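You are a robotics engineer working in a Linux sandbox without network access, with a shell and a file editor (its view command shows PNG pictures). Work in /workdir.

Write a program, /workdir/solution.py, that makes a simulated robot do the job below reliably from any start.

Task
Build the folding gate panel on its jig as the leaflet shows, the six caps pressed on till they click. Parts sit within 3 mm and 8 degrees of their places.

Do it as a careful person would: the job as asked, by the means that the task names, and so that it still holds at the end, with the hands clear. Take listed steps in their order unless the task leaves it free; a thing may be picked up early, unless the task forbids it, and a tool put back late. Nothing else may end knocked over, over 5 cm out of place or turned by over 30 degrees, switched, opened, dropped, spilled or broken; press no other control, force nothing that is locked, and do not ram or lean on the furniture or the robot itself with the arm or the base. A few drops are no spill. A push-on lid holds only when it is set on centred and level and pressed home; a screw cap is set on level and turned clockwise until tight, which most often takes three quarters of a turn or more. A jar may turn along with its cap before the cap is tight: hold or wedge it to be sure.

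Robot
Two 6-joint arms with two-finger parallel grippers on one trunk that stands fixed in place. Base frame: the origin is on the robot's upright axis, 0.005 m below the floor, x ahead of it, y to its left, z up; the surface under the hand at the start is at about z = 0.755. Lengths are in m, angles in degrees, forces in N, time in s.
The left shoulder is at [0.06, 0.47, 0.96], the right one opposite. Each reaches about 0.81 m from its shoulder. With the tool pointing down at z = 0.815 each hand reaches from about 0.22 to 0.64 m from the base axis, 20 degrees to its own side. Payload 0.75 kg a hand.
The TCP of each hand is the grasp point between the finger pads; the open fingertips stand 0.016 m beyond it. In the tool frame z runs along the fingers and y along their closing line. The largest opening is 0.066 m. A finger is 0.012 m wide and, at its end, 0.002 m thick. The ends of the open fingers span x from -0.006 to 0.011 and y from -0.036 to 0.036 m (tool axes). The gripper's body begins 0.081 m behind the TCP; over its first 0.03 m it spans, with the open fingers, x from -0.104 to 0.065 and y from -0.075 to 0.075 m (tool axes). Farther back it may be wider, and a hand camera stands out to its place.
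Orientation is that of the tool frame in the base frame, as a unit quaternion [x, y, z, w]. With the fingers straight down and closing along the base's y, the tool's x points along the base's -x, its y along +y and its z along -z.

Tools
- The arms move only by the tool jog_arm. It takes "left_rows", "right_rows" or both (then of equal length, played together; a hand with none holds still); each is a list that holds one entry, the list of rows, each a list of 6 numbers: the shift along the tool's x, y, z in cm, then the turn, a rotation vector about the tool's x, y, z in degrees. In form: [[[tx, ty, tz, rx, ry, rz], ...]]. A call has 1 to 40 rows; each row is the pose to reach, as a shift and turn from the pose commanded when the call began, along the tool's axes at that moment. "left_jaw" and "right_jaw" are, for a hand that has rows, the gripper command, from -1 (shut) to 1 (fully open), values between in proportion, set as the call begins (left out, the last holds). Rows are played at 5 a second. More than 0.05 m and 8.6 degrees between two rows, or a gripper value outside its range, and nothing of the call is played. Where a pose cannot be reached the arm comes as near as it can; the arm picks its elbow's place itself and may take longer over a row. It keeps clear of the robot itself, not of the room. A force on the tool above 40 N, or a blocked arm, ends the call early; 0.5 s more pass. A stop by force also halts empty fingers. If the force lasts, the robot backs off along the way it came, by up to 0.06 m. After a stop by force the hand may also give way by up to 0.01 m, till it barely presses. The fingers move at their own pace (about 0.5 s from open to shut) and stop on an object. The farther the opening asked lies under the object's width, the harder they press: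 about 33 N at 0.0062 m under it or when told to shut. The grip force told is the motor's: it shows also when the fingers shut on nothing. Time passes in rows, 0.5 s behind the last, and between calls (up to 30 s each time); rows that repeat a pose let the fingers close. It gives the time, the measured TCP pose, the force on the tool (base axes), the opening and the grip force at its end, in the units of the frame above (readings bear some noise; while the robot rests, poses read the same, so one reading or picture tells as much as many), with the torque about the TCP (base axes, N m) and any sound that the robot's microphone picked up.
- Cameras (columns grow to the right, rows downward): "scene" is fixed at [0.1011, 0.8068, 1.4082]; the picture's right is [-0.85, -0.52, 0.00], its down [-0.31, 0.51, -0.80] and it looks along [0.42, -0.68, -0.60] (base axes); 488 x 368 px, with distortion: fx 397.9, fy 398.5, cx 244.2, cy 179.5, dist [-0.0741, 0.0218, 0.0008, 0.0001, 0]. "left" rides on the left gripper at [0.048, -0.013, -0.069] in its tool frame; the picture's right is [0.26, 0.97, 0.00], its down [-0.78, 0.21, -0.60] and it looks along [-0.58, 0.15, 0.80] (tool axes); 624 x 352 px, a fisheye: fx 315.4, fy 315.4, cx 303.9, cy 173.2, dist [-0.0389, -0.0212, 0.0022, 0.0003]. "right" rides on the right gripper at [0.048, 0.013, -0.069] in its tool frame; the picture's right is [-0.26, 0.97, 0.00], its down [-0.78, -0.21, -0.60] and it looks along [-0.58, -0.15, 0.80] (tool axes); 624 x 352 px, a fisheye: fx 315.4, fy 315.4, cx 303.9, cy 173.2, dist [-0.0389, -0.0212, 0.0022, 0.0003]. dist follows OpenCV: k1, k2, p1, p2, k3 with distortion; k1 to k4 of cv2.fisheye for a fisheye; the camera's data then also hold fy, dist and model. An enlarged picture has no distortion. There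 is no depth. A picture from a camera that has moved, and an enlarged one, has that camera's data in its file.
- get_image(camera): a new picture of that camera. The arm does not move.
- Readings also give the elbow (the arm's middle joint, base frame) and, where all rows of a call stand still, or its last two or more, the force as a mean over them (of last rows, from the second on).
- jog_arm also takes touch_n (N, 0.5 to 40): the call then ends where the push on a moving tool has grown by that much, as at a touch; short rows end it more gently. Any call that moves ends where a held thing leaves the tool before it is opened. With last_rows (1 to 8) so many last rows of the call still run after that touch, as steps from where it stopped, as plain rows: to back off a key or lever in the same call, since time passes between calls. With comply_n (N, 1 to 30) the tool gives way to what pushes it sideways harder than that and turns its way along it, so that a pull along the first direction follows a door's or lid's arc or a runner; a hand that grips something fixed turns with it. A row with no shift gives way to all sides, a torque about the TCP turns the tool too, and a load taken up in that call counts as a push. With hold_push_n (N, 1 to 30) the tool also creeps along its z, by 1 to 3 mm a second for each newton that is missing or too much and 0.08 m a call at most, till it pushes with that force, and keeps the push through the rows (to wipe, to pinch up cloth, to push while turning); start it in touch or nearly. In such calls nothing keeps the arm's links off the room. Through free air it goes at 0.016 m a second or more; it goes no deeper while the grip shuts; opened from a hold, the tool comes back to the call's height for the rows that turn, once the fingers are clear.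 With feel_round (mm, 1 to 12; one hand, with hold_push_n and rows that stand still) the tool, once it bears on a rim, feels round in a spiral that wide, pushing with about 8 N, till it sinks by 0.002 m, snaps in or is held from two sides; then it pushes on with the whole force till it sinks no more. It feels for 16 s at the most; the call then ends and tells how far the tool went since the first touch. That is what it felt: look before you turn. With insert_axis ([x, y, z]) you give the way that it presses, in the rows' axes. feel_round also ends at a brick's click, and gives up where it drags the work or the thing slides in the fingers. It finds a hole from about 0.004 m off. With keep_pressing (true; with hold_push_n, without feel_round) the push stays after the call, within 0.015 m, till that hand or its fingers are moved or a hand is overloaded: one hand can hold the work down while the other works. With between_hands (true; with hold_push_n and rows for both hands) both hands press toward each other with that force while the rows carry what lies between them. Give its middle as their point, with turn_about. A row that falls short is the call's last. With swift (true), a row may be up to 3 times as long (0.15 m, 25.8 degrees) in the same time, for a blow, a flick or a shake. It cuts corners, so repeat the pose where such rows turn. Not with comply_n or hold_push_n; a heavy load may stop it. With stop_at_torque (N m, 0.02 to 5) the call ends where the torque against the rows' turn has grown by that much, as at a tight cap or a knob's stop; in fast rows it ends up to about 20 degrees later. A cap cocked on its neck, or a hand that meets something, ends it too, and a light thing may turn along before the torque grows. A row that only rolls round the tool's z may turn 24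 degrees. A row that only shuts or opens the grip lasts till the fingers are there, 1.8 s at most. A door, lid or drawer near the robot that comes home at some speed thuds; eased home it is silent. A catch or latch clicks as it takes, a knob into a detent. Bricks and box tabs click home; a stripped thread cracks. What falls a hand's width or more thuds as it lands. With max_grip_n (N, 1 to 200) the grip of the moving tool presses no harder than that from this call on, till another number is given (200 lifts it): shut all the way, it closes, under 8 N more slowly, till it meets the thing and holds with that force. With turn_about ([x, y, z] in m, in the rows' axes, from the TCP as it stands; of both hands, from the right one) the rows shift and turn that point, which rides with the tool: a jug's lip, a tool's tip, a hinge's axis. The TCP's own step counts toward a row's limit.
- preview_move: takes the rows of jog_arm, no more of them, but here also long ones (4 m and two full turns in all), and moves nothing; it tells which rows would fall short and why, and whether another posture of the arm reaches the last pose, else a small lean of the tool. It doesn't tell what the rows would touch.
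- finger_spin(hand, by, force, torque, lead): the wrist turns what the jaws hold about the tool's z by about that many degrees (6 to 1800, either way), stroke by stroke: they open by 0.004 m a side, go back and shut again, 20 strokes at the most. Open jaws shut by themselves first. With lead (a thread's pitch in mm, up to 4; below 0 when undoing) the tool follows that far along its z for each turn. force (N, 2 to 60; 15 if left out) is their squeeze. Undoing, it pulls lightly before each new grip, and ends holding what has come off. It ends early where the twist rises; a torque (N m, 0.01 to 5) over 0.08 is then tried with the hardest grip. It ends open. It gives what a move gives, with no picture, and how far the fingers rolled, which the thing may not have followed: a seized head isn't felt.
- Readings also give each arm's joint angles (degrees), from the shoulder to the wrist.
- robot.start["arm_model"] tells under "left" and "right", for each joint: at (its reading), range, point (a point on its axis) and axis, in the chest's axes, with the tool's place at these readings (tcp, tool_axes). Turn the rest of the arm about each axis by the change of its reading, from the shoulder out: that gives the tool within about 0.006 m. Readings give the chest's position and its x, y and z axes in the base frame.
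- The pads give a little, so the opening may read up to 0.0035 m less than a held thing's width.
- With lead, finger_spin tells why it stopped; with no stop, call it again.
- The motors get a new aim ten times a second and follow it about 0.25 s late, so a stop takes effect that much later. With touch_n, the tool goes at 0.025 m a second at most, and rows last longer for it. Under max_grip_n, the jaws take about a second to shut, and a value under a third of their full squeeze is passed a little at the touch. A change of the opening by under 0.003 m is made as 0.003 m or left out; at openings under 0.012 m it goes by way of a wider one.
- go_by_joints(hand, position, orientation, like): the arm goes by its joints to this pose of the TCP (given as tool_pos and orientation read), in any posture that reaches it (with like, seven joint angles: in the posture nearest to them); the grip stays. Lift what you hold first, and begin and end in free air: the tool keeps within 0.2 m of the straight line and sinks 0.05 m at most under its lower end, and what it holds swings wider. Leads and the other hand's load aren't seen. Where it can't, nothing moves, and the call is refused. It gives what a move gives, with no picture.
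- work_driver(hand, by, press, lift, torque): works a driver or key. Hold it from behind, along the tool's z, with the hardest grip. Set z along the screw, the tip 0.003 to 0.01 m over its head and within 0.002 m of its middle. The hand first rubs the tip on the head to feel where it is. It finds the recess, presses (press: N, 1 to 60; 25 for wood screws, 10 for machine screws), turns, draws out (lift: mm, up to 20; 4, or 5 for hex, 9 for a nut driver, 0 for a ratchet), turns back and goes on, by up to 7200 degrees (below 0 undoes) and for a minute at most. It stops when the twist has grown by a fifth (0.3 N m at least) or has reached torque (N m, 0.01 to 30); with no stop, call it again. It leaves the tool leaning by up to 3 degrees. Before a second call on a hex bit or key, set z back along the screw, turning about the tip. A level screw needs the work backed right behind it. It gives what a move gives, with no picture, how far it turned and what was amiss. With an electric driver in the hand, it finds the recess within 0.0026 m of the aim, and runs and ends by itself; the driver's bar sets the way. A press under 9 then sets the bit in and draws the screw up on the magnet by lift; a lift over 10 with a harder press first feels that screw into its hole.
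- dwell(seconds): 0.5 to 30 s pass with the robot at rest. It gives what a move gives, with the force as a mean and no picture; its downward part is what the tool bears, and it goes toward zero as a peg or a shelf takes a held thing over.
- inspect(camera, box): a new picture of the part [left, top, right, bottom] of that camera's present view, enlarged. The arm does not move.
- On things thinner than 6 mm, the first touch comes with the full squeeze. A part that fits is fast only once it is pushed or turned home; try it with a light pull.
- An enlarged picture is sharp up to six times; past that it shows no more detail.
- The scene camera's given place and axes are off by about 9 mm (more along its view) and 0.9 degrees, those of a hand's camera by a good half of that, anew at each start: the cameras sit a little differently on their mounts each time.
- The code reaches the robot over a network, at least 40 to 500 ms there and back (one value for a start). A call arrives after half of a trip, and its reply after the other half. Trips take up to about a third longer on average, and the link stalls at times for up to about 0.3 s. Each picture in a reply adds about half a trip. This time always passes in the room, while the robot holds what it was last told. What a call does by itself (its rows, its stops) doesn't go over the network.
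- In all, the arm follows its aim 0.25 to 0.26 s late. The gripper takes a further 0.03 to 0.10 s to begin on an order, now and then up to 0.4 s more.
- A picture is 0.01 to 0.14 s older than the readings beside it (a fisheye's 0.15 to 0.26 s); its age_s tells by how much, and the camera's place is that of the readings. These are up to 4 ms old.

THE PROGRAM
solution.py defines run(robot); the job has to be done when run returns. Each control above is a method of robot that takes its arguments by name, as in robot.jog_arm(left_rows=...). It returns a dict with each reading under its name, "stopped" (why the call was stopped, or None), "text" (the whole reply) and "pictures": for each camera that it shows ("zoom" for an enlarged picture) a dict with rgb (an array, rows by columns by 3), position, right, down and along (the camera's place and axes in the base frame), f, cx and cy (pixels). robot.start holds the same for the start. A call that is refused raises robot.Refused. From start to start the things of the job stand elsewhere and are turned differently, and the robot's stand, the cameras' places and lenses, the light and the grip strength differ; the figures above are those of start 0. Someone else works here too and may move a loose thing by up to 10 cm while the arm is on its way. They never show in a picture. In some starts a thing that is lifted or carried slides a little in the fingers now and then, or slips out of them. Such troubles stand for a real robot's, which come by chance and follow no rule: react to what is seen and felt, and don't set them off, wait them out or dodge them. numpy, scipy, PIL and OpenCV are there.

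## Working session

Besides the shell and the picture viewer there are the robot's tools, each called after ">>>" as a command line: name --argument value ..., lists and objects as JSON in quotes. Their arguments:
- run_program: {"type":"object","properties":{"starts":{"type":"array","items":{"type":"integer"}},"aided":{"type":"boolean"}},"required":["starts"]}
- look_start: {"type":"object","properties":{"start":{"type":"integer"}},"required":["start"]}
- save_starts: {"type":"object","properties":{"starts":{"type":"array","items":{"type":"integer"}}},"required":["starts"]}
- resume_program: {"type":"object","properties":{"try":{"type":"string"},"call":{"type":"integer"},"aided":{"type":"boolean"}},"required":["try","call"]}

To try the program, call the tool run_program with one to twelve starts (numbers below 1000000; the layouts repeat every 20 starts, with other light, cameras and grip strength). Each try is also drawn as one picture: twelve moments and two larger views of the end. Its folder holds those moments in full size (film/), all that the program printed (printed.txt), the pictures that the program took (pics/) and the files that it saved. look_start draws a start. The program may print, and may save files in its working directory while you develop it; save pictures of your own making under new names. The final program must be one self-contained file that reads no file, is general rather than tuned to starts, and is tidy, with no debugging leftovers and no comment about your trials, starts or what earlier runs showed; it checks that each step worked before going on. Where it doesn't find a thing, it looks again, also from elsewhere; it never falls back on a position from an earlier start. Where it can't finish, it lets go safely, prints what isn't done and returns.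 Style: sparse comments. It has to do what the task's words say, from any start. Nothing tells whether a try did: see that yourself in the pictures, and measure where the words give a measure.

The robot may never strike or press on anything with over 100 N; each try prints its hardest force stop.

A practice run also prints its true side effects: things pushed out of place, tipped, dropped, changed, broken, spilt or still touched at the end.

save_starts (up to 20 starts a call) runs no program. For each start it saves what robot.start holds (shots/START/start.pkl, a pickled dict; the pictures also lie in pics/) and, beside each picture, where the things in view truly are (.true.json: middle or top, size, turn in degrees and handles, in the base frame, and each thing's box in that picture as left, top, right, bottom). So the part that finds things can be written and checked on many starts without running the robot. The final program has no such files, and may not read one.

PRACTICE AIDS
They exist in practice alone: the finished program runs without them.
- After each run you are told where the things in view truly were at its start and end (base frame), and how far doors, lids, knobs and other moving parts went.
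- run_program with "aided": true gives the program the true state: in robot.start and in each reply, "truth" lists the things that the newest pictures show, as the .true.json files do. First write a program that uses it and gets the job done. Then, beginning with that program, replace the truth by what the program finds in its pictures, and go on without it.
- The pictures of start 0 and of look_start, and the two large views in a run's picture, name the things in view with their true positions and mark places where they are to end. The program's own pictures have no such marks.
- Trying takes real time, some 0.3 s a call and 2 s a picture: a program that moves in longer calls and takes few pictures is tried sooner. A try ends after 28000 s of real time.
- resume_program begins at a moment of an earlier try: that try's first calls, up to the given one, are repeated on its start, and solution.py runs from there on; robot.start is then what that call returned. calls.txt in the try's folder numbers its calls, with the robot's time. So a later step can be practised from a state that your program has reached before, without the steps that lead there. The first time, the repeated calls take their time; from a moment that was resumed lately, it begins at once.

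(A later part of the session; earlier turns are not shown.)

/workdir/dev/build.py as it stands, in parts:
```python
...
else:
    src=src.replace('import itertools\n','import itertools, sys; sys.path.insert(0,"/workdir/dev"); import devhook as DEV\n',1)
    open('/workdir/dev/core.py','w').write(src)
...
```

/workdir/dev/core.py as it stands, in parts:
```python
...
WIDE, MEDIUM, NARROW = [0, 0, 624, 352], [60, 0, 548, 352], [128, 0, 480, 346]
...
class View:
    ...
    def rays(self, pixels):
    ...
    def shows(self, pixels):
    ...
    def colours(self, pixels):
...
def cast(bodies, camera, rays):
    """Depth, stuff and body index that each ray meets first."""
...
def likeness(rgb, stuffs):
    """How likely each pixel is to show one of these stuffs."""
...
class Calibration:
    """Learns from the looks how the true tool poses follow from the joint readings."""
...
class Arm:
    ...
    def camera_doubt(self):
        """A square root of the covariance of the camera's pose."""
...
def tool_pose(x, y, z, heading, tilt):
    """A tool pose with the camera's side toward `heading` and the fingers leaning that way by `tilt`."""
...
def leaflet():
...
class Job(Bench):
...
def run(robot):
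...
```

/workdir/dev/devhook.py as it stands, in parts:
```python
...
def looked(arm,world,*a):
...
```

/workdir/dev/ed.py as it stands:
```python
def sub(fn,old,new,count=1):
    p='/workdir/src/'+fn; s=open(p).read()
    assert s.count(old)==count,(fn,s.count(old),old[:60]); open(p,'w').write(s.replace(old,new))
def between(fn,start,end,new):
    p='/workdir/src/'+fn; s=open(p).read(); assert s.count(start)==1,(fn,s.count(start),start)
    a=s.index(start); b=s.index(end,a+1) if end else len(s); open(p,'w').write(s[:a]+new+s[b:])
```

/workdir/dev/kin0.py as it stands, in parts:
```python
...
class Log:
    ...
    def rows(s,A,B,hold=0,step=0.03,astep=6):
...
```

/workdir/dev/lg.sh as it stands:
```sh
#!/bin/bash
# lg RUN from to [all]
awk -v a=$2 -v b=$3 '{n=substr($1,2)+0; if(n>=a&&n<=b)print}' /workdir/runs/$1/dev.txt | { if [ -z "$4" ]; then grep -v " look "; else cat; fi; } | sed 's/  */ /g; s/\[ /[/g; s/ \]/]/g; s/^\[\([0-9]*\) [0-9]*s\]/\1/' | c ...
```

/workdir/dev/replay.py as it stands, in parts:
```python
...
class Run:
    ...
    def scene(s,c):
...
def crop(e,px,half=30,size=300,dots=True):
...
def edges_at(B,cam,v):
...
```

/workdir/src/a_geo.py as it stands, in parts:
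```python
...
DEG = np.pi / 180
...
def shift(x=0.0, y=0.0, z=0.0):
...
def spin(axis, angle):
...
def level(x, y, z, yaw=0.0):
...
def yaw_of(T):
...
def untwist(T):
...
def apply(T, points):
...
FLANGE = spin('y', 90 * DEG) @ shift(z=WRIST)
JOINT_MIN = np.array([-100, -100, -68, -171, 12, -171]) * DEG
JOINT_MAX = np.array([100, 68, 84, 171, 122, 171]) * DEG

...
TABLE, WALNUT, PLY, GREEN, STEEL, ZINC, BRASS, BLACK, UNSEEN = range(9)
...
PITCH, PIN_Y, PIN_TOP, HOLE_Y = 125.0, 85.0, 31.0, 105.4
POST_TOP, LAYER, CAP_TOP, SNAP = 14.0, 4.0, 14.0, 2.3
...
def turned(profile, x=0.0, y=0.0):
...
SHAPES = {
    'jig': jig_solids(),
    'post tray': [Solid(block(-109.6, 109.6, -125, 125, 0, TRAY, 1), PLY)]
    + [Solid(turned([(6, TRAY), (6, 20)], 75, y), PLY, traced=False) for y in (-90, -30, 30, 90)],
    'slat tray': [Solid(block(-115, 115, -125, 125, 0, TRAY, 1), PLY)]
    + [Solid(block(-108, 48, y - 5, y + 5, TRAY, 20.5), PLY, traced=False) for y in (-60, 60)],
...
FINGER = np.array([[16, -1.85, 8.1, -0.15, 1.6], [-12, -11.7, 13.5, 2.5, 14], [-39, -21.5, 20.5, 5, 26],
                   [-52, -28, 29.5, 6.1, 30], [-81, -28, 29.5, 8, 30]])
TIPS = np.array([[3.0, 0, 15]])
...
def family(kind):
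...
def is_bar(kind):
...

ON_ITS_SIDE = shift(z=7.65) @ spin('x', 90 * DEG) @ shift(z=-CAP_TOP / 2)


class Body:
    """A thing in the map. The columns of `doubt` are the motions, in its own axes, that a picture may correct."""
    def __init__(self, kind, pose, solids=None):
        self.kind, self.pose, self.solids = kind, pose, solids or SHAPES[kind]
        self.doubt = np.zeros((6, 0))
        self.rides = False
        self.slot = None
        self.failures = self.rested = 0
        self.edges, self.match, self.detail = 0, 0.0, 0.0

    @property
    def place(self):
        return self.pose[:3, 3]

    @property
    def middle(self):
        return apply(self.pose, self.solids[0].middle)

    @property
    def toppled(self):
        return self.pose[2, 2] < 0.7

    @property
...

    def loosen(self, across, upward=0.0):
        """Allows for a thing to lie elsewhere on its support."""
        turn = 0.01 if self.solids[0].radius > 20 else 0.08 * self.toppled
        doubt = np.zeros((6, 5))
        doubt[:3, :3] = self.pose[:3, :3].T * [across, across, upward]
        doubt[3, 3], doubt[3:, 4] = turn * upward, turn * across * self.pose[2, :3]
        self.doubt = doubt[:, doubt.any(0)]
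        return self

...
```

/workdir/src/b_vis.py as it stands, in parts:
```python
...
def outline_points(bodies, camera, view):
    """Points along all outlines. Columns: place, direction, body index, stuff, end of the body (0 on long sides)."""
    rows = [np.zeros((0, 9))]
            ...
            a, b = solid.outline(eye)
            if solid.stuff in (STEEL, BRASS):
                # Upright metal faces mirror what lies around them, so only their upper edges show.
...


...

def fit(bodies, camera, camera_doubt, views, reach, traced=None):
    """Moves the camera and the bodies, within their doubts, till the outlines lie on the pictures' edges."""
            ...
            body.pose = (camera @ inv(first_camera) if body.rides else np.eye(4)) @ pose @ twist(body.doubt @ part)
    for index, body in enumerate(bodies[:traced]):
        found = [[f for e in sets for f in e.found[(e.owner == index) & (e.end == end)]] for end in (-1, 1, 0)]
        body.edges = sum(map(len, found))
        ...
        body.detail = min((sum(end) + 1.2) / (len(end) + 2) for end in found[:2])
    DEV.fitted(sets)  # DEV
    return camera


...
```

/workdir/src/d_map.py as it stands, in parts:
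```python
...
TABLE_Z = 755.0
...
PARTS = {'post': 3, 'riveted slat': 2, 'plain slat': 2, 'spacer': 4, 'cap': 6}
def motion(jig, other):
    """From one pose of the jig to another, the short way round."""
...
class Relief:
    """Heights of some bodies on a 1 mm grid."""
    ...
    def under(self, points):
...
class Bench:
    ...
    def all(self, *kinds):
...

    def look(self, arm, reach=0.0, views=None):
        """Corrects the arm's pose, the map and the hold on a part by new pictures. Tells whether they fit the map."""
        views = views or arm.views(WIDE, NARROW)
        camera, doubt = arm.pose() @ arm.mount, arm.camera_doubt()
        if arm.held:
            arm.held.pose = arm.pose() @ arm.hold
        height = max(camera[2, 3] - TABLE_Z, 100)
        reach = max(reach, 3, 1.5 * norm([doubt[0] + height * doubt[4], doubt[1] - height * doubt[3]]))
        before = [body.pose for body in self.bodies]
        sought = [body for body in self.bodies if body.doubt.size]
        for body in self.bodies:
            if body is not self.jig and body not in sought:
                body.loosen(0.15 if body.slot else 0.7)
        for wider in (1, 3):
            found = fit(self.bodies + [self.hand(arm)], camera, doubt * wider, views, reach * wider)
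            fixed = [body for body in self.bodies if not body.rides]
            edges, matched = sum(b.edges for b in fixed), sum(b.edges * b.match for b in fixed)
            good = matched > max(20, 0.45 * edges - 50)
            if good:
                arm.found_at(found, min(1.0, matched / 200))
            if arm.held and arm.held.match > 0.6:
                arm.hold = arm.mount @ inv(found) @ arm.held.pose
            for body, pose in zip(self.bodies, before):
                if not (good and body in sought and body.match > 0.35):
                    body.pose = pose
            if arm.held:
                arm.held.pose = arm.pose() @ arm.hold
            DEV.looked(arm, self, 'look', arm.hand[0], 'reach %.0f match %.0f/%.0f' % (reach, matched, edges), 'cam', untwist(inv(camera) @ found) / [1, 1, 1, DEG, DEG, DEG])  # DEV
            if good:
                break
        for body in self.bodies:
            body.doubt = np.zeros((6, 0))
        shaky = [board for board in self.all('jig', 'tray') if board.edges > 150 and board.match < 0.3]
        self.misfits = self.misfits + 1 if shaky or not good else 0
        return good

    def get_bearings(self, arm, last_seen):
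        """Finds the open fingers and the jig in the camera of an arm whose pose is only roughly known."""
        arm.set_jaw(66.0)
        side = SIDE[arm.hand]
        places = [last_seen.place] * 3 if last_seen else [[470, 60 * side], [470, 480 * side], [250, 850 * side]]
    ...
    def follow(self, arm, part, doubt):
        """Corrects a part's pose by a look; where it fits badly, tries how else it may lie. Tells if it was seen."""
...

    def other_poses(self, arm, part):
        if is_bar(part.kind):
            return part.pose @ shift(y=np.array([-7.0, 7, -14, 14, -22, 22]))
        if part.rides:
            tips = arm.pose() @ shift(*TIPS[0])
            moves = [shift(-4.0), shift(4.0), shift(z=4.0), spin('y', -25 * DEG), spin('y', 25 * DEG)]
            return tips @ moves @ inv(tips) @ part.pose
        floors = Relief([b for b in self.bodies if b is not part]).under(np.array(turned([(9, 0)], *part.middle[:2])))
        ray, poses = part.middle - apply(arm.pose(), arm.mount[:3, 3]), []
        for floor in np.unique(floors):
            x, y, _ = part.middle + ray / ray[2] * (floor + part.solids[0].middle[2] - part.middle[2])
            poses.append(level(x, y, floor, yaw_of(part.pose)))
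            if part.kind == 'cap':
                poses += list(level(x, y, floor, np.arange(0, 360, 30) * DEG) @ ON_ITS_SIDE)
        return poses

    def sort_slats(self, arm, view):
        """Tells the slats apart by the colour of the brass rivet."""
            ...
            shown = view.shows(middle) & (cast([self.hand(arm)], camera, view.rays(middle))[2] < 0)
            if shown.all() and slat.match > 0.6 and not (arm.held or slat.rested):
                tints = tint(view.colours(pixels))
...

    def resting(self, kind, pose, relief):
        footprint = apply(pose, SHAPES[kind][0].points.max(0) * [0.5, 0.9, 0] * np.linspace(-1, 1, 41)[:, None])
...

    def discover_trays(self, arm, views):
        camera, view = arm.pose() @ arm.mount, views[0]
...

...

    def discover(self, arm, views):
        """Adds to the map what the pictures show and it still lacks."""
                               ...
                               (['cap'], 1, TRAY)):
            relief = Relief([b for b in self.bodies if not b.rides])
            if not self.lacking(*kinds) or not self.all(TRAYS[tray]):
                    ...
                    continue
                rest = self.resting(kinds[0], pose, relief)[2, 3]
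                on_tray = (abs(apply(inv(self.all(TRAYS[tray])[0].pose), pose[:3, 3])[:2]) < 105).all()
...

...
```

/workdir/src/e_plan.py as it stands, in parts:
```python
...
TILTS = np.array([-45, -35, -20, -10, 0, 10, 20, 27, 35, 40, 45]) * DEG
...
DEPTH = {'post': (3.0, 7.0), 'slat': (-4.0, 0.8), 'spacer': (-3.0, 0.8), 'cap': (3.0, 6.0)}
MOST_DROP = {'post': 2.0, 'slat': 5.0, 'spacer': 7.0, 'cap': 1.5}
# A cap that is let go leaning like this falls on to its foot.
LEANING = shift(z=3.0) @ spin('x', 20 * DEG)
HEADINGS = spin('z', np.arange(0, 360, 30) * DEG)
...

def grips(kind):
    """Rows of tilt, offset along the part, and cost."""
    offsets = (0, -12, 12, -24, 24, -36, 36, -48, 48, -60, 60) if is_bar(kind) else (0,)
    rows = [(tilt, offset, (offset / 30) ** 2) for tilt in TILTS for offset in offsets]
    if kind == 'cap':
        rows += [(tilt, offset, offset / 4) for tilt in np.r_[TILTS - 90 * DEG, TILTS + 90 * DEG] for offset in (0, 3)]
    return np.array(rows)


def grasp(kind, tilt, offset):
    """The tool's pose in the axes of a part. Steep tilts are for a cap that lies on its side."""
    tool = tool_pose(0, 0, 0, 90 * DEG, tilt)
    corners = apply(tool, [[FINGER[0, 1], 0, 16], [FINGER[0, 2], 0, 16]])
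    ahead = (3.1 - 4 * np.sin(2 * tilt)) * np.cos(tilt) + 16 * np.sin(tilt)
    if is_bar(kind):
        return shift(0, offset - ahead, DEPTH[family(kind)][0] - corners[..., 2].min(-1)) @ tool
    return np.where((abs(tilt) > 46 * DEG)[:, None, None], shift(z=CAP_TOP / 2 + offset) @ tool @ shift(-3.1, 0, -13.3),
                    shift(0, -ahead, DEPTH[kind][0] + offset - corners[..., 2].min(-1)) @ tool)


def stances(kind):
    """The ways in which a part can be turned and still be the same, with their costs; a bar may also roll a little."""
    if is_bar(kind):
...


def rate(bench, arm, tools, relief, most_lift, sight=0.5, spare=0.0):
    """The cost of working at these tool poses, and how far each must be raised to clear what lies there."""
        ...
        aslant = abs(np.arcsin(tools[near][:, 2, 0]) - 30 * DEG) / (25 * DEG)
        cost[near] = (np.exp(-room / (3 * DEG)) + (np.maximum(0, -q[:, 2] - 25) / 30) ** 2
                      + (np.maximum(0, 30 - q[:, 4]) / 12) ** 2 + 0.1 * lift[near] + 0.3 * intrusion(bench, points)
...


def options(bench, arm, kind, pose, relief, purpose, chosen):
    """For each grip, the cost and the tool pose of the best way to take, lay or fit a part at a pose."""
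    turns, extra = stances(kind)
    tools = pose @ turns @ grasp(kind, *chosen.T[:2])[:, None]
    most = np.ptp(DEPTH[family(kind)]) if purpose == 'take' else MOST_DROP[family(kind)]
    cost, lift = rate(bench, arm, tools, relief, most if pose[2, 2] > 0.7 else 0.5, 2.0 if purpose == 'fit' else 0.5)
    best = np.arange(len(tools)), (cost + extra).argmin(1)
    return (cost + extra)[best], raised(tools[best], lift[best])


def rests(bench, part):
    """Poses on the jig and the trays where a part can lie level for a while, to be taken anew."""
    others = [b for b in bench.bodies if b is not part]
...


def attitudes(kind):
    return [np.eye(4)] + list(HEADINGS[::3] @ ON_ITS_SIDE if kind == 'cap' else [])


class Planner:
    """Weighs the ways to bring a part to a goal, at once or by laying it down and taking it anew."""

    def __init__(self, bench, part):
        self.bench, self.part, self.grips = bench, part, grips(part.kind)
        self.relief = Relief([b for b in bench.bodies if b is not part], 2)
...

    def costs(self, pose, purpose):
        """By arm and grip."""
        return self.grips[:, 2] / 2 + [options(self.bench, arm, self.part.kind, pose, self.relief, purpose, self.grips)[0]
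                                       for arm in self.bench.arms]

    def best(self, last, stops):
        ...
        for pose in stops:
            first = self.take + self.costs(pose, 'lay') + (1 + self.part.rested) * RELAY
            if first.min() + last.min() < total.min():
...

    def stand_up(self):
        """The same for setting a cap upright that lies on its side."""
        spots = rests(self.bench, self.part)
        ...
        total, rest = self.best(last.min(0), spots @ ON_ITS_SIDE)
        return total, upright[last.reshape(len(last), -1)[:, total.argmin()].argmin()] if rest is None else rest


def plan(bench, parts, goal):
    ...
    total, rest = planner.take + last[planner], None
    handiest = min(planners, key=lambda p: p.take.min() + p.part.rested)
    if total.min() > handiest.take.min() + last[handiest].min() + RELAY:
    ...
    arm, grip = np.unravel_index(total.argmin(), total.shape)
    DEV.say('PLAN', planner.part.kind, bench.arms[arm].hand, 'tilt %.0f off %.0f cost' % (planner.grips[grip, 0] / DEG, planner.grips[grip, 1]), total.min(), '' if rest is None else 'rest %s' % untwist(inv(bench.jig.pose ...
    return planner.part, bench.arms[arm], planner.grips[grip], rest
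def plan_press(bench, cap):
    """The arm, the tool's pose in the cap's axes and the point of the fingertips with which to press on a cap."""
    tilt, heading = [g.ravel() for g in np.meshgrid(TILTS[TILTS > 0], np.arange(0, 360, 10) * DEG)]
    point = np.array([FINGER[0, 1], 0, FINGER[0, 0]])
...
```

```bash
cd /workdir && cp -r src /tmp/src_020 && cat > /tmp/e.py <<'E'
import sys; sys.path.insert(0,'/workdir/dev')
from ed import *
sub('a_geo.py',"ON_ITS_SIDE = shift(z=7.65) @ spin('x', 90 * DEG) @ shift(z=-CAP_TOP / 2)\n",
'''def headings(kind):
    return spin('z', np.arange(0, 360, 180 if is_bar(kind) else 30) * DEG)


def on_its_side(kind):
    """The ways in which a part may lie that has fallen over."""
    poses = headings(kind) @ shift(z=7.8) @ spin('y', 90 * DEG) @ shift(z=-7.0)
    return poses if kind in ('post', 'cap') else poses[:0]
''')
sub('a_geo.py',"[-100, -100, -68, -171, 12, -171]","[-100, -100, -53, -171, 12, -171]")
sub('a_geo.py',"[100, 68, 84,","[100, 67, 84,")
sub('b_vis.py',"if solid.stuff in (STEEL, BRASS):","if solid.stuff in (STEEL, BRASS) and not body.toppled:")
between('b_vis.py',"    for index, body in enumerate(bodies[:traced]):\n        found","    DEV.fitted",
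'''    rows = np.concatenate([np.zeros((0, 5))] + [np.c_[e.owner, e.end, e.found, e.normal] for e in sets])
    for index, body in enumerate(bodies[:traced]):
        judge(body, *rows[rows[:, 0] == index, 1:].T)
''')
sub('b_vis.py',"def fit(bodies,",
'''def judge(body, end, found, *normal):
    """Sets the share of a body's outline that was found: in all, and at its worse end or in its worst direction."""
    body.edges, body.match = len(found), found.sum() / max(len(found), 1)
    if body.kind == 'jig':
        normal = np.array(normal)
        shares = np.linalg.solve(normal @ normal.T + 10 * np.eye(2), (normal * found) @ normal.T + 6 * np.eye(2))
        body.detail = np.linalg.eigvals(shares).real.min()
    else:
        body.detail = min((found[end == e].sum() + 1.2) / (np.sum(end == e) + 2) for e in (-1, 1))


def fit(bodies,''')
between('e_plan.py',"LEANING =","ROLLS =","LEANING = shift(z=3.0) @ spin('y', 20 * DEG)\n")
sub('e_plan.py',"# A cap that is let go","# A part that is let go")
between('e_plan.py',"def grips(kind):","def stances(",
'''def grips(kind):
    """Tool poses in the axes of a part, and their costs. Steep ones are for a part that lies on its side."""
    tools = tool_pose(0, 0, 0, 90 * DEG, TILTS)
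    height = DEPTH[family(kind)][0] - apply(tools, [[FINGER[0, 1], 0, 16], [FINGER[0, 2], 0, 16]])[..., 2].min(-1)
    ahead = (3.1 - 4 * np.sin(2 * TILTS)) * np.cos(TILTS) + 16 * np.sin(TILTS)
    found = [(shift(0, offset - ahead, height) @ tools, (offset / 30) ** 2)
             for offset in (range(-60, 61, 12) if is_bar(kind) else [0])]
    pinch = shift(-3.1, 0, -13.3)
    if kind == 'cap':
        found += [(tool_pose(0, 0, z, 90 * DEG, TILTS + side * DEG) @ pinch, cost)
                  for side in (-90, 90) for z, cost in ((7, 0), (10, 0.75))]
    if kind == 'post':
        found += [(tool_pose(0, y, 23.5, 0, TILTS + side * DEG) @ pinch, 6)
                  for side in (-90, 0, 90) for y in (-PIN_Y, PIN_Y)]
    return np.concatenate([poses for poses, _ in found]), np.repeat([cost for _, cost in found], len(TILTS))


def by_the_pin(grip):
    return abs(grip[..., 1, 1]) > 0.5


''')
between('e_plan.py',"def options(","def rests(",
'''def options(bench, arm, kind, pose, relief, purpose, chosen):
    """For each grip, the cost, the stance and the lift of the best way to take, lay or fit a part at a pose."""
    turns, extra = stances(kind)
    most = np.ptp(DEPTH[family(kind)]) if purpose == 'take' else MOST_DROP[family(kind)]
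    cost, lift = rate(bench, arm, pose @ turns @ chosen[:, None], relief, most if pose[2, 2] > 0.7 else 0.5,
                      2.0 if purpose == 'fit' else 0.5)
    cost += np.where(by_the_pin(chosen)[:, None], np.where(extra > 0, np.inf, 6.0 * (purpose == 'fit')), extra)
    best = np.arange(len(chosen)), cost.argmin(1)
    return cost[best], turns[best[1]], lift[best]


''')
between('e_plan.py',"def attitudes(","class Planner","")
sub('e_plan.py',"self.bench, self.part, self.grips = bench, part, grips(part.kind)","self.bench, self.part, (self.grips, self.dislike) = bench, part, grips(part.kind)")
sub('e_plan.py',"""        return self.grips[:, 2] / 2 + [options(self.bench, arm, self.part.kind, pose, self.relief, purpose, self.grips)[0]
                                       for arm""","""        return self.dislike / 2 + [options(self.bench, arm, self.part.kind, pose, self.relief, purpose, self.grips)[0]
                                   for arm""")
sub('e_plan.py',"self.part.rested","self.part.moves"); sub('e_plan.py',"p.part.rested","p.part.moves")
between('e_plan.py','        """The same for setting a cap',"        return total, upright",
'''        """The same for setting a part upright that lies on its side."""
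        spots = rests(self.bench, self.part)
        spots = np.array(spots[::len(spots) // (60 if is_bar(self.part.kind) else 10) + 1] or [np.eye(4)])[:, None]
        upright = (spots @ headings(self.part.kind) @ LEANING).reshape(-1, 4, 4)
        last = np.array([self.costs(pose, 'lay') for pose in upright])
        total, rest = self.best(last.min(0), (spots @ on_its_side(self.part.kind)).reshape(-1, 4, 4))
''')
sub('e_plan.py',"'tilt %.0f off %.0f cost' % (planner.grips[grip, 0] / DEG, planner.grips[grip, 1])","'tilt %.0f off %.0f%s cost' % (np.arctan2(planner.grips[grip][2, 0], -planner.grips[grip][2, 2]) / DEG, apply(planner.grips[grip], TIPS[0])[1], 'pin' * bool(by_the_pin(planner.grips[grip])))")
sub('e_plan.py',"np.meshgrid(TILTS[TILTS > 0],","np.meshgrid(np.r_[TILTS[TILTS > 0], 50 * DEG],")
sub('e_plan.py',"(np.maximum(0, -q[:, 2] - 25) / 30) ** 2","(np.maximum(0, -q[:, 2] - 25) / 20) ** 2")
sub('a_geo.py',"self.failures = self.rested = 0","self.failures = self.moves = 0")
sub('d_map.py',"slat.rested","slat.moves")
between('d_map.py',"    def other_poses(","    def sort_slats",
'''    def other_poses(self, arm, part):
        poses = list(part.pose @ shift(y=np.array([-7.0, 7, -14, 14, -22, 22]))) if is_bar(part.kind) else []
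        if part.rides:
            tips = arm.pose() @ shift(*TIPS[0])
            moves = [shift(-4.0), shift(4.0), shift(z=4.0), spin('y', -25 * DEG), spin('y', 25 * DEG)]
            return poses or tips @ moves @ inv(tips) @ part.pose
        relief = Relief([b for b in self.bodies if b is not part])
        upright = level(*part.middle, np.arctan2(-part.pose[0, 1], part.pose[1, 1]))
        floors = [self.resting(part.kind, upright @ shift(*aside), relief)[2, 3] for aside in turned([(9, 0)])]
        ray = part.middle - apply(arm.pose(), arm.mount[:3, 3])
        for floor in np.unique(np.round(floors, 1)):
            x, y, _ = part.middle + ray / ray[2] * (floor + part.solids[0].middle[2] - part.middle[2])
            pose = level(x, y, floor, yaw_of(upright))
            poses += [pose, *pose @ on_its_side(part.kind)]
        return poses

''')
E
python /tmp/e.py && python dev/build.py && W=110 dev/lg.sh 020_start35 0 140 | grep -n -i "slip\|part\|retry\|PLAN\|TROUBLE" | head -24; W=130 dev/lg.sh 020_start28 888 925 | head -20
```

```text
5:30 PLAN post left tilt 40 off -60 cost 9.11 
6:34 retry 0.03 0.07
7:34 part 0.03 0.07/273 w 50 [0. 0. 0. 0. 0. 0.]
8:34 TROUBLE the post is not where it should be
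9:41 PLAN post left tilt 40 off -60 cost 9.15 
10:44 part 0.99 0.78/275 w 50 [0.12 0.13 0. 0. 0. 0.08]
11:47 part 0.98 0.95/316 w 28 [-0.13 -0.07 0. 0. 0. -0.06]
25:76 PLAN post left tilt 35 off -12 cost 0.97 
26:81 retry 0.98 0.59 0.98 0.59 0 [-0. 0. 0.]
27:81 part 0.98 0.59/298 w 50 [-0.01 0.09 0. 0. 0. -0.]
28:84 part 0.94 0.85/307 w 28 [-0.32 -0.29 0. 0. 0. 0.1]
42:112 PLAN post left tilt 27 off 0 cost 0.49 
43:117 part 0.98 0.90/288 w 50 [0.1 -0.15 0. 0. 0. -0.08]
44:120 part 0.98 0.82/310 w 28 [-0.16 -0.33 0. 0. 0. -0.04]
46:128 retry 0.93 0.52 0.93 0.6 1 [1. 0.31 0.16]
49:130 TROUBLE the post slipped out
50:137 PLAN post left tilt 27 off 0 cost 0.21 
51:140 retry 0.88 0.38 0.88 0.38 0 [0.02 0.01 0.]
52:140 part 0.88 0.38/290 w 50 [0.49 1.77 0. 0. 0. 0.02]
889 PLAN cap right tilt 45 off 3 cost 2.17 
892 retry 0.75 0.65 0.87 0.87 25 [2.54 0.6 10.65]
892 part 0.87 0.87/84 w 50 [8.78 0.76 17.65 69.33 -69.21 -69.21]
892 TROUBLE the cap lies another way round
892 PLAN cap right tilt 117 off 0 cost 13.81 rest [-317.53 -9.05 18.15 -0.82]
895 retry 0.84 0.60 0.71 0.79 4 [-0.58 0.08 -10.5]
895 part 0.84 0.60/95 w 50 [0.62 0. 1.5 -0. -0.77 -0.]
898 retry 0.82 0.60 0.83 0.6 0 [-0. -0.01 0.]
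898 part 0.82 0.60/139 w 28 [-0.02 0. 0.01 -0. 1.01 0.]
900 TAKE miss [0.05 -0.46 0.41] push -0.79
901 TROUBLE the fingers missed the cap
904 TROUBLE no arm can bring a cap to its place
904 TROUBLE no arm can press on the cap
904 TROUBLE no arm can press on the cap
904 TROUBLE no arm can press on the cap
904 TROUBLE no arm can bring a cap to its place
904 TROUBLE no arm can bring a cap to its place
904 TROUBLE no arm can bring a cap to its place
904 TROUBLE no arm can bring a cap to its place
904 TROUBLE no arm can bring a cap to its place
```

```bash
cd /workdir && W=110 dev/lg.sh 020_start35 52 200 | grep -i "slip\|part\|PUT\|PLAN\|TROUBLE" | head -12; cat dev/show.py dev/tr.py; python - <<'E'
import sys; sys.path.insert(0,'/workdir/dev')
from core import *
im=[cv2.imread('/workdir/runs/020_start%s/fit/%04d.jpg'%k)[:,624:] for k in((35,51),(35,54),(28,892),(28,898))]
cv2.imwrite('/tmp/l.png',np.vstack([np.hstack(im[:2]),np.hstack(im[2:])]))
E
```

```text
76 PUT 0.95/206 [0.23 0.45 -0.6 0.45 0.44 2.21]
76 PLAN post left tilt 35 off -12 cost 0.97 
81 part 0.98 0.59/298 w 50 [-0.01 0.09 0. 0. 0. -0.]
84 part 0.94 0.85/307 w 28 [-0.32 -0.29 0. 0. 0. 0.1]
112 PUT 0.94/263 [0.63 -0.87 -0.77 0.49 -0.88 0.46]
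112 PLAN post left tilt 27 off 0 cost 0.49 
117 part 0.98 0.90/288 w 50 [0.1 -0.15 0. 0. 0. -0.08]
120 part 0.98 0.82/310 w 28 [-0.16 -0.33 0. 0. 0. -0.04]
130 TROUBLE the post slipped out
137 PLAN post left tilt 27 off 0 cost 0.21 
140 part 0.88 0.38/290 w 50 [0.49 1.77 0. 0. 0. 0.02]
143 part 0.86 0.36/303 w 28 [-0.25 1.28 0. 0. 0. -0.03]
import sys,cv2,glob,numpy as np
run=sys.argv[1];sc=float(sys.argv[2]);ims=[]
for a in sys.argv[3:]:
    n,_,k=a.partition(':');im=cv2.imread('/workdir/runs/%s/fit/%04d.jpg'%(run,int(n)))
    P=[im[:,i:i+624] for i in range(0,im.shape[1],624)]
    for p in([P[int(k)]] if k else P):
        p=cv2.resize(p,None,fx=sc,fy=sc,interpolation=cv2.INTER_AREA);cv2.putText(p,a,(3,16),0,.55,(0,255,255),1,cv2.LINE_AA);ims.append(p)
c=min(len(ims),max(1,int(1600/ims[0].shape[1])))
if len(ims)==4 and c==3:c=2
while len(ims)%c: ims.append(ims[0]*0)
cv2.imwrite('/tmp/l.png',np.vstack([np.hstack(ims[i:i+c]) for i in range(0,len(ims),c)]))
import sys; sys.path.insert(0,'/workdir/dev')
from rivets import *
# tr.py RUN name calls... : truth (jig frame) and map
run=sys.argv[1]; R=Run(run); name=sys.argv[2]
for c in map(int,sys.argv[3:]):
    T=R.L[c][2].get('truth') or []; j=[t for t in T if 'jig' in t['name']] or [t for t in R.L[0][2]['truth'] if 'jig' in t['name']]; j=j[0]
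    J=level(*np.multiply(j['centre'][:2],1000),1000*j['foot_top_z'][0],j['yaw']*DEG); k=R.looks[max(x for x in R.looks if x<=c)]; P=k['bodies'][0][1]
    if abs(wrap(yaw_of(J)-yaw_of(P)))>1.5: J=J@spin('z',np.pi)
    print(c,'T',' '.join('%s(%.0f,%.0f,%.0f y%.0f t%.0f)'%(t['name'][:2],*apply(inv(J),np.multiply(t['centre'],1000)),wrap(t['yaw']*DEG-yaw_of(J),np.pi)/DEG,t['tilt']) for t in T if t['name'].endswith(name)))
    print('    M',' '.join('%s(%.0f,%.0f,%.0f y%.0f t%.0f m%.1f)'%(b[0][:2],*apply(inv(P)@b[1],[0,0,{'post':15.5,'riveted slat':5,'cap':7}.get(b[0],2)]),wrap(yaw_of(inv(P)@b[1]),np.pi)/DEG,np.arccos(min(1,b[1][2,2]))/DEG,b[4]) for b in k['bodies'] if b[0].endswith(name)))[ WARN:0@0.213] global loadsave.cpp:275 findDecoder imread_('/workdir/runs/020_start35/fit/0051.jpg'): can't open/read file: check file path/integrity
Traceback (most recent call last):
  File "<stdin>", line 3, in <module>
TypeError: 'NoneType' object is not subscriptable
```

```bash
cd /workdir && python - <<'E'
import sys; sys.path.insert(0,'/workdir/dev')
from core import *
im=[cv2.resize(cv2.imread('/workdir/runs/020_start%s/fit/%04d.jpg'%k)[:,624:],(500,500),interpolation=cv2.INTER_AREA) for k in((35,140),(35,143),(28,892),(28,898))]
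cv2.imwrite('/tmp/l.png',np.vstack([np.hstack(im[:2]),np.hstack(im[2:])]))
E
python dev/tr.py 020_start28 cap 889 895 898
```

```text
889 T pr(0,84,43 y-87 t0) pr(126,85,44 y22 t0) pr(-396,155,7 y-2 t89) pr(126,-86,43 y12 t0)
    M ca(-128,-83,29 y59 t90 m0.0) ca(1,-85,44 y88 t0 m0.0) ca(-396,154,8 y88 t0 m0.0) ca(0,85,46 y88 t0 m1.0) ca(126,-85,44 y88 t0 m0.0) ca(126,85,36 y-89 t90 m0.4)
895 T pr(0,84,43 y-87 t0) pr(126,85,44 y22 t0) pr(-396,155,7 y-2 t89) pr(126,-86,43 y12 t0)
    M ca(-128,-83,29 y59 t90 m0.0) ca(1,-85,44 y88 t0 m0.0) ca(-396,154,18 y-3 t90 m0.8) ca(0,85,44 y88 t0 m0.0) ca(126,-85,44 y88 t0 m0.0) ca(126,85,36 y-89 t90 m0.0)
898 T pr(0,84,43 y-87 t0) pr(126,85,44 y22 t0) pr(-396,155,7 y-2 t89) pr(126,-86,43 y12 t0)
    M ca(-128,-83,29 y59 t90 m0.0) ca(1,-85,44 y88 t0 m0.0) ca(-396,154,18 y-2 t90 m0.8) ca(0,85,44 y88 t0 m0.0) ca(126,-85,44 y88 t0 m0.0) ca(126,85,36 y-89 t90 m0.0)
```

View /tmp/l.png

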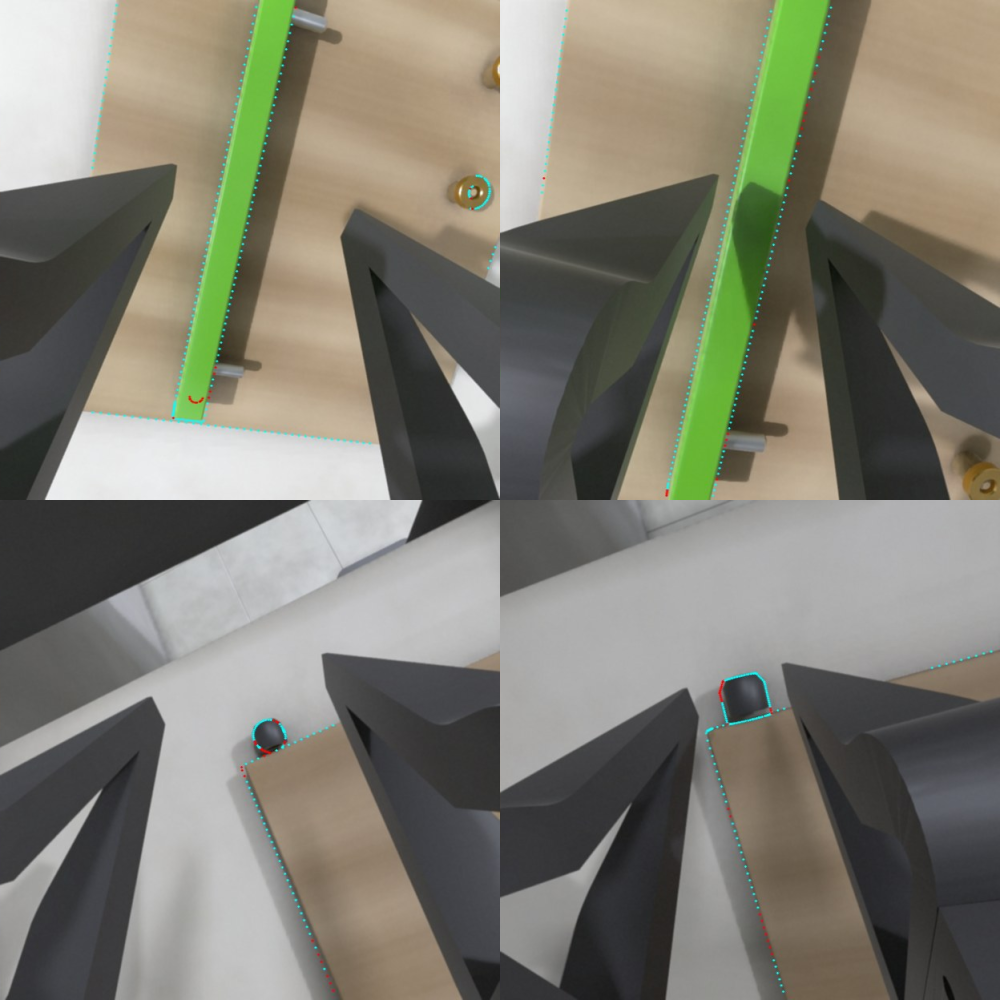

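```bash
cd /workdir && cat > /tmp/e.py <<'E'
import sys; sys.path.insert(0,'/workdir/dev')
from ed import *
between('d_map.py',"        relief = Relief([b for b in self.bodies if b is not part])\n        upright","    def sort_slats",
'''        relief = Relief([b for b in self.bodies if b is not part], 3)
        yaw = np.arctan2(-part.pose[0, 1], part.pose[1, 1])
        ray = part.middle - apply(arm.pose(), arm.mount[:3, 3])
        for floor in {self.floor(part.kind, level(*part.middle + aside, yaw), relief) for aside in turned([(9, 0)])}:
            x, y, _ = part.middle + ray / ray[2] * (floor + part.solids[0].middle[2] - part.middle[2])
            pose = level(x, y, floor, yaw)
            if self.floor(part.kind, pose, relief) == floor:
                poses += [pose, *pose @ on_its_side(part.kind)]
        return poses

''')
between('d_map.py',"    def resting(","    def discover_trays",
'''    def floor(self, kind, pose, relief):
        """The height at which a part comes to rest there."""
        line = SHAPES[kind][0].points.max(0) * [0.3, 0.9, 0] * np.linspace(-1, 1, 41)[:, None]
        return relief.under(apply(pose, line * is_bar(kind))).max()

''')
sub('d_map.py',"rest = self.resting(kinds[0], pose, relief)[2, 3]","rest = self.floor(kinds[0], pose, relief)")
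sub('d_map.py',"relief = Relief([b for b in self.bodies if not b.rides])","relief = Relief([b for b in self.bodies if not b.rides], 3)")
between('d_map.py',"    def look(self","    def get_bearings",
'''    def look(self, arm, reach=0.0, views=None):
        """Corrects the arm's pose, the map and the hold on a part by new pictures. Tells whether they fit the map."""
        views = views or arm.views(WIDE, NARROW)
        sought = {body: body.doubt for body in self.bodies if body.doubt.size}
        camera, doubt = arm.pose() @ arm.mount, arm.camera_doubt()
        good = (self.register(arm, views, camera, doubt, sought, reach)
                or self.register(arm, views, camera, 3 * doubt, sought, 3 * reach))
        if self.jig.edges > 80 and self.jig.detail < 0.42:
            found = self.refind_jig(arm, views, camera, doubt)
            if found is not None:
                good = self.register(arm, views, found, 0.3 * doubt, sought, reach)
        for body in self.bodies:
            body.loosen(0)
        self.misfits = 0 if good and not any(board.astray for board in self.all('jig', 'tray')) else self.misfits + 1
        return good

    def register(self, arm, views, camera, doubt, sought, reach):
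        """One try at fitting the map to the pictures. Only the bodies sought keep their new poses."""
        if arm.held:
            arm.held.pose = camera @ inv(arm.mount) @ arm.hold
        height = max(camera[2, 3] - TABLE_Z, 100)
        reach = max(reach, 3, 1.5 * norm([doubt[0] + height * doubt[4], doubt[1] - height * doubt[3]]))
        before = [body.pose for body in self.bodies]
        for body in self.bodies:
            body.doubt = sought.get(body, body.loosen(0 if body is self.jig else 0.15 if body.slot else 0.7).doubt)
        hand = self.hand(arm)
        hand.pose = camera @ inv(arm.mount)
        found = fit(self.bodies + [hand], camera, doubt, views, reach)
        fixed = [body for body in self.bodies if not body.rides]
        edges, matched = sum(b.edges for b in fixed), sum(b.edges * b.match for b in fixed)
        good = matched > max(20, 0.45 * edges - 50)
        if good:
            arm.found_at(found, min(1.0, matched / 200))
        if arm.held and arm.held.match > 0.6:
            arm.hold = arm.mount @ inv(found) @ arm.held.pose
        for body, pose in zip(self.bodies, before):
            if not (good and body in sought and body.match > 0.35):
                body.pose = pose
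        if arm.held:
            arm.held.pose = arm.pose() @ arm.hold
        DEV.looked(arm, self, 'look', arm.hand[0], 'reach %.0f match %.0f/%.0f jig %.2f %.2f' % (reach, matched, edges, self.jig.match, self.jig.detail), 'cam', untwist(inv(camera) @ found) / [1, 1, 1, DEG, DEG, DEG])  # DEV
        return good

    def refind_jig(self, arm, views, camera, doubt):
        """Seeks the jig by itself, since it may have been pushed. Gives the camera's pose if that fits better."""
        trials = []
        for x, y in ((0, 0), (-12, 0), (12, 0), (0, -12), (0, 12)):
            jig = Body('jig', self.jig.pose @ shift(x, y)).loosen(5)
            hand = self.hand(arm)
            hand.pose = camera @ inv(arm.mount)
            cover = [Body(b.kind, hand.pose @ arm.hold if b.rides else b.pose) for b in self.all(*PARTS)]
            trials.append((jig, fit([jig, hand] + cover, camera, doubt, views, 12, traced=1)))
        jig, found = max(trials, key=lambda trial: trial[0].quality)
        DEV.say('  jig %.2f %.2f -> %.2f %.2f' % (self.jig.match, self.jig.detail, jig.match, jig.detail), untwist(inv(self.jig.pose) @ jig.pose)[[0, 1, 5]] / [1, 1, DEG])  # DEV
        if jig.quality < max(0.55, self.jig.quality + 0.15):
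            return None
        self.move_jig(motion(self.jig, jig))
        return found

    def move_jig(self, moved):
        for body in self.bodies:
            if body is self.jig or body.slot:
                body.pose = moved @ body.pose

''')
sub('a_geo.py',"    def loosen(self","""    @property
    def astray(self):
        return self.edges > 150 and self.match < 0.3

    def loosen(self""")
sub('d_map.py',"    def discover(self",'''    def coloured(self, arm, view, body):
        """How much of what should show of a body has its colour."""
        camera, solid = arm.pose() @ arm.mount, body.solids[0]
        grid = np.array(list(itertools.product(np.linspace(-0.8, 0.8, 11), np.linspace(-0.8, 0.8, 21), [1])))
        pixels = view.pixels(apply(inv(camera) @ body.pose, grid * solid.points.max(0)))
        _, stuff, owner = cast(self.bodies + [self.hand(arm)], camera, view.rays(pixels))
        shown = view.shows(pixels) & (owner == self.bodies.index(body)) & (stuff == solid.stuff)
        return likeness(view.colours(pixels[None]), [solid.stuff])[0, shown].sum() / max(shown.sum(), 20)

    def discover(self''')
E
python /tmp/e.py && python dev/build.py && cat >> dev/replay.py <<'E'
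def mock(R,c,before=None):
    k=R.looks[c]; job=Job.__new__(Job); B,cam=R.scene(before or c); job.bodies=[b.loosen(0) for b in B[:-1]]; job.jig=B[0]; job.misfits=0; job.steps=leaflet(); job.daring=0; job.leads=[]
    a=Arm.__new__(Arm); a.hand=k['hand']; a.mount=k['mount']; a.opening=k['opening']; a.T=k['tool']; a.pose=lambda:a.T; V=R.views(c); a.views=lambda *b:V; a.q=k['q']
    a.camera_doubt=lambda:np.diag(Calibration.NOISE)*.7
    def found_at(cam,t): a.T=cam@inv(a.mount)
    a.found_at=found_at; a.held=next((b for b in job.bodies if b.rides),None); a.hold=inv(a.T)@a.held.pose if a.held else np.eye(4); job.arms=[a]
    return job,a,V
def lines(run,pat):
    return [(int(l.split()[0][1:]),l) for l in open('/workdir/runs/%s/dev.txt'%run) if pat in l]
E
cat > /tmp/a.py <<'E'
import sys; sys.path.insert(0,'/workdir/dev')
from replay import *
DEV.looked=lambda *a:None
for run,kind,cs in(('020_start35','post',(140,143)),('020_start28','cap',(892,895,898))):
    R=Run(run)
    for c in cs:
        job,a,V=mock(R,c); p=min(job.all(kind),key=lambda b:norm(b.place-a.T[:3,3])); del DEV.EV[:]
        if kind=='cap': p.pose=level(*p.middle[:2],TABLE_Z)
        job.follow(a,p,2); print(c,p.middle,p.pose[:3,2],[' '.join('%.2f'%m for m,_ in e['all']) for _,n,e in DEV.EV if n=='try'])
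E
python /tmp/a.py
```

```text
[-1 0s]   retry 0.89 0.38 0.92 0.77 10 [2.88 0.83 0.8 ]
[-1 0s]   part 0.92 0.77/290 w 50 [   7.14   -2.93    7.8  -127.25    0.06  127.25]
140 [558.23 342.93 773.3 ] [ 0.23 -0.97  0.  ] ['0.89 0.89 0.86 0.77 0.81 0.73 0.79 0.68 0.89 0.72 0.92']
[-1 0s]   retry 0.87 0.36 0.87 0.36 0 [0.07 0.02 0.  ]
[-1 0s]   part 0.87 0.36/302 w 28 [-0.34  0.22  0.    0.    0.    0.01]
143 [554.1  341.17 772.5 ] [0. 0. 1.] ['0.87 0.70 0.83 0.84 0.73 0.82 0.72 0.82 0.87 0.74 0.89']
[-1 0s]   retry 0.74 0.64 0.87 0.83 9 [0.35 0.15 0.8 ]
[-1 0s]   part 0.87 0.83/85 w 50 [   7.22    0.21    7.8   126.9     0.83 -126.9 ]
892 [ 277.11 -407.54  762.8 ] [-1.   -0.01  0.  ] ['0.74 0.72 0.74 0.77 0.63 0.55 0.85 0.75 0.71 0.87 0.74 0.60 0.84 0.72 0.76']
[-1 0s]   retry 0.67 0.58 0.77 0.62 11 [1.25 0.24 0.8 ]
[-1 0s]   part 0.67 0.58/89 w 50 [-1.74 -0.04  0.    0.    0.    0.  ]
895 [ 276.19 -407.63  762.  ] [0. 0. 1.] ['0.50 0.64 0.67 0.68 0.66 0.51 0.73 0.74 0.64 0.74 0.71 0.77 0.70 0.73 0.60']
[-1 0s]   retry 0.61 0.48 0.72 0.69 9 [ 0.67 -0.18  0.8 ]
[-1 0s]   part 0.72 0.69/127 w 28 [   6.09   -0.92    7.8   126.86    0.92 -126.86]
898 [ 277.01 -408.72  762.8 ] [-1.   -0.01  0.  ] ['0.57 0.64 0.59 0.59 0.52 0.51 0.68 0.64 0.62 0.72 0.54 0.62 0.65 0.64 0.59']
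```

```bash
cd /workdir && cat > /tmp/a.py <<'E'
import sys; sys.path.insert(0,'/workdir/dev')
from replay import *
DEV.looked=DEV.say=lambda *a:None
R=Run('020_start28'); A=[];B=[]
for c in (892,895,898):
    job,a,V=mock(R,c); p=min(job.all('cap'),key=lambda b:norm(b.place-a.T[:3,3])); p.pose=level(277,-408,TABLE_Z,np.pi)@on_its_side('cap')[0]; p.loosen(2); job.look(a,4)
    cam=a.T@a.mount; e=edges_at(job.bodies+[job.hand(a)],cam,V[1]); px=V[1].pixels(apply(inv(cam),p.middle))
    A.append(crop(e,px,55,330,False)); B.append(crop(e,px,55,330)); print(p.match,[t for t in R.L[c][2]['truth'] if t['tilt']>50][0] if c==898 else '')
cv2.imwrite('/tmp/l.png',np.vstack([np.hstack(A),np.hstack(B)])[...,::-1])
E
python /tmp/a.py
```

```text
0.8717948717948718 
0.7446808510638298 
0.7244094488188977 {'name': 'press cap', 'centre': [0.278, -0.401, 0.758], 'size': [0.016, 0.015, 0.014], 'yaw': -89.0, 'tilt': 89, 'foot_top_z': [0.747, 0.769]}
```

View /tmp/l.png

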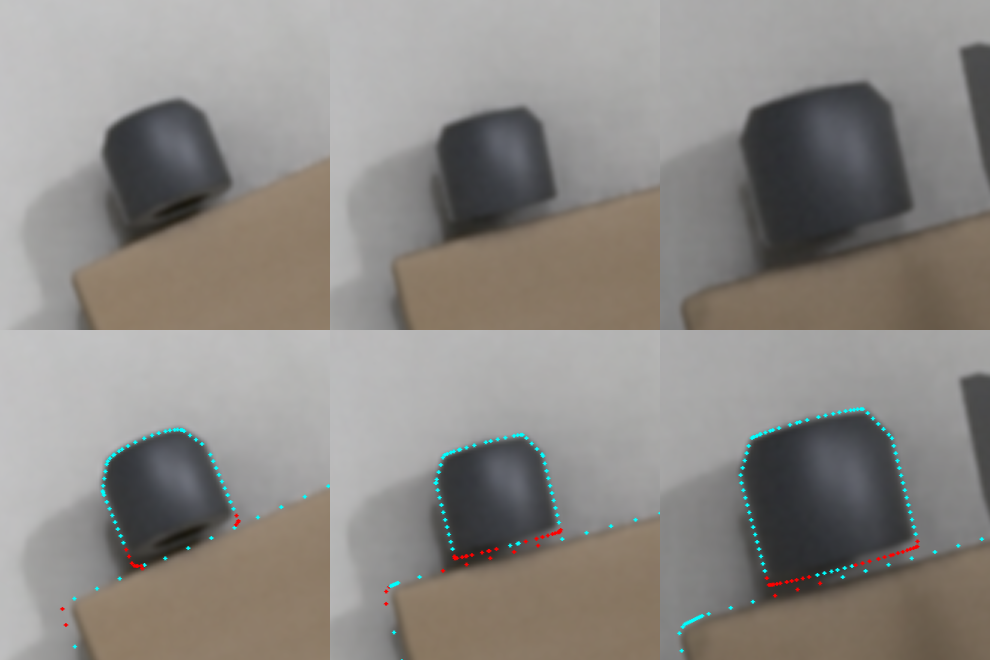

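```bash
cd /workdir && cat > /tmp/a.py <<'E'
import os; os.environ['OMP_NUM_THREADS']=os.environ['OPENBLAS_NUM_THREADS']='1'
import sys,glob; sys.path.insert(0,'/workdir/dev')
from replay import *
DEV.looked=DEV.say=lambda *a:None
def one(run):
    R=Run(run); o=[]
    puts=[c for c,_ in lines(run,' PUT ')]; gs=[c for c,_ in lines(run,'guides')]
    for c in puts:
        if c not in R.looks: continue
        job,a,V=mock(R,c); held=[b for b in R.scene(max(x for x in R.looks if x<c))[0][:-1]]; i=[k for k,b in enumerate(held) if b.rides]
        if not i: continue
        p=job.bodies[i[0]]; v=job.coloured(a,V[1],p)
        g=max([x for x in gs if x<c],default=None); n=np.nan
        if g in R.looks:
            j2,a2,V2=mock(R,g); q=Body(p.kind,p.pose); j2.bodies.append(q); n=j2.coloured(a2,V2[1],q)
        o.append((family(p.kind),v,p.match,n,run[-2:],c))
    return o
import multiprocessing
O=sum(multiprocessing.Pool(2).map(one,[d.split('/')[-1] for d in sorted(glob.glob('/workdir/runs/020*'))+sorted(glob.glob('/workdir/runs/019*'))],1),[])
for k in('post','slat','spacer','cap'):
    A=np.array([o[1:4] for o in O if o[0]==k]); print(k,len(A),'col',np.percentile(A[:,0],[0,3,10,50]),'match',np.percentile(A[:,1],[0,3,10,50]),'neg',np.nanpercentile(A[:,2],[50,90,100]))
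print([(o[0],round(float(o[1]),2),round(float(o[2]),2),*o[4:]) for o in O if o[1]<.55 and o[2]<.65])
E
python /tmp/a.py
```

```text
post 71 col [0.99 1.   1.   1.  ] match [0.6  0.78 0.87 0.94] neg [0.   0.22 0.7 ]
slat 114 col [0.36 0.39 0.41 0.48] match [0.75 0.81 0.85 0.95] neg [0.   0.04 0.2 ]
spacer 65 col [0.   0.12 0.9  0.95] match [0.02 0.07 0.56 0.75] neg [0.   0.05 0.31]
cap 57 col [0.01 0.75 0.81 0.87] match [0.24 0.61 0.72 0.92] neg [0.06 0.18 0.31]
[('spacer', 0.23, 0.24, '20', 660), ('spacer', 0.12, 0.03, '35', 282), ('spacer', 0.1, 0.07, '35', 322), ('cap', 0.01, 0.24, '17', 998), ('spacer', 0.36, 0.2, 't2', 573), ('spacer', 0.0, 0.02, 't4', 529)]
```

```bash
cd /workdir && cat > /tmp/b.py <<'E'
import os; os.environ['OMP_NUM_THREADS']=os.environ['OPENBLAS_NUM_THREADS']='1'
import sys,glob; sys.path.insert(0,'/workdir/dev')
from replay import *
DEV.looked=lambda *a:None
def one(run):
    R=Run(run); S=[]; o=[]; DEV.say=lambda *a:S.append(a); cs=[c for c,k in R.looks.items() if k['bodies'][0][3]>80][::5]
    for c in cs:
        job,a,V=mock(R,c); del S[:]; job.look(a,4)
        if S: o.append('%d%s %s'%(c,S[0][0][5:].replace('0.','.'),S[0][1][:2].round()))
    return '%s %d/%d '%(run[-2:],len(o),len(cs))+'; '.join(o[::len(o)//5+1])
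import multiprocessing
print('\n'.join(multiprocessing.Pool(2).map(one,[d.split('/')[-1] for d in sorted(glob.glob('/workdir/runs/020*'))],1)))
E
python /tmp/b.py
```

```text
11 0/27 
20 16/46 143 .48 .13 -> .84 .77 [1. 6.]; 279 .49 .08 -> .94 .89 [ 1. 10.]; 519 .57 .12 -> .91 .87 [0. 7.]; 668 .34 .05 -> .74 .62 [-0.  4.]
21 0/16 
22 0/28 
24 0/1 
28 0/28 
35 0/38 
37 0/17 
```

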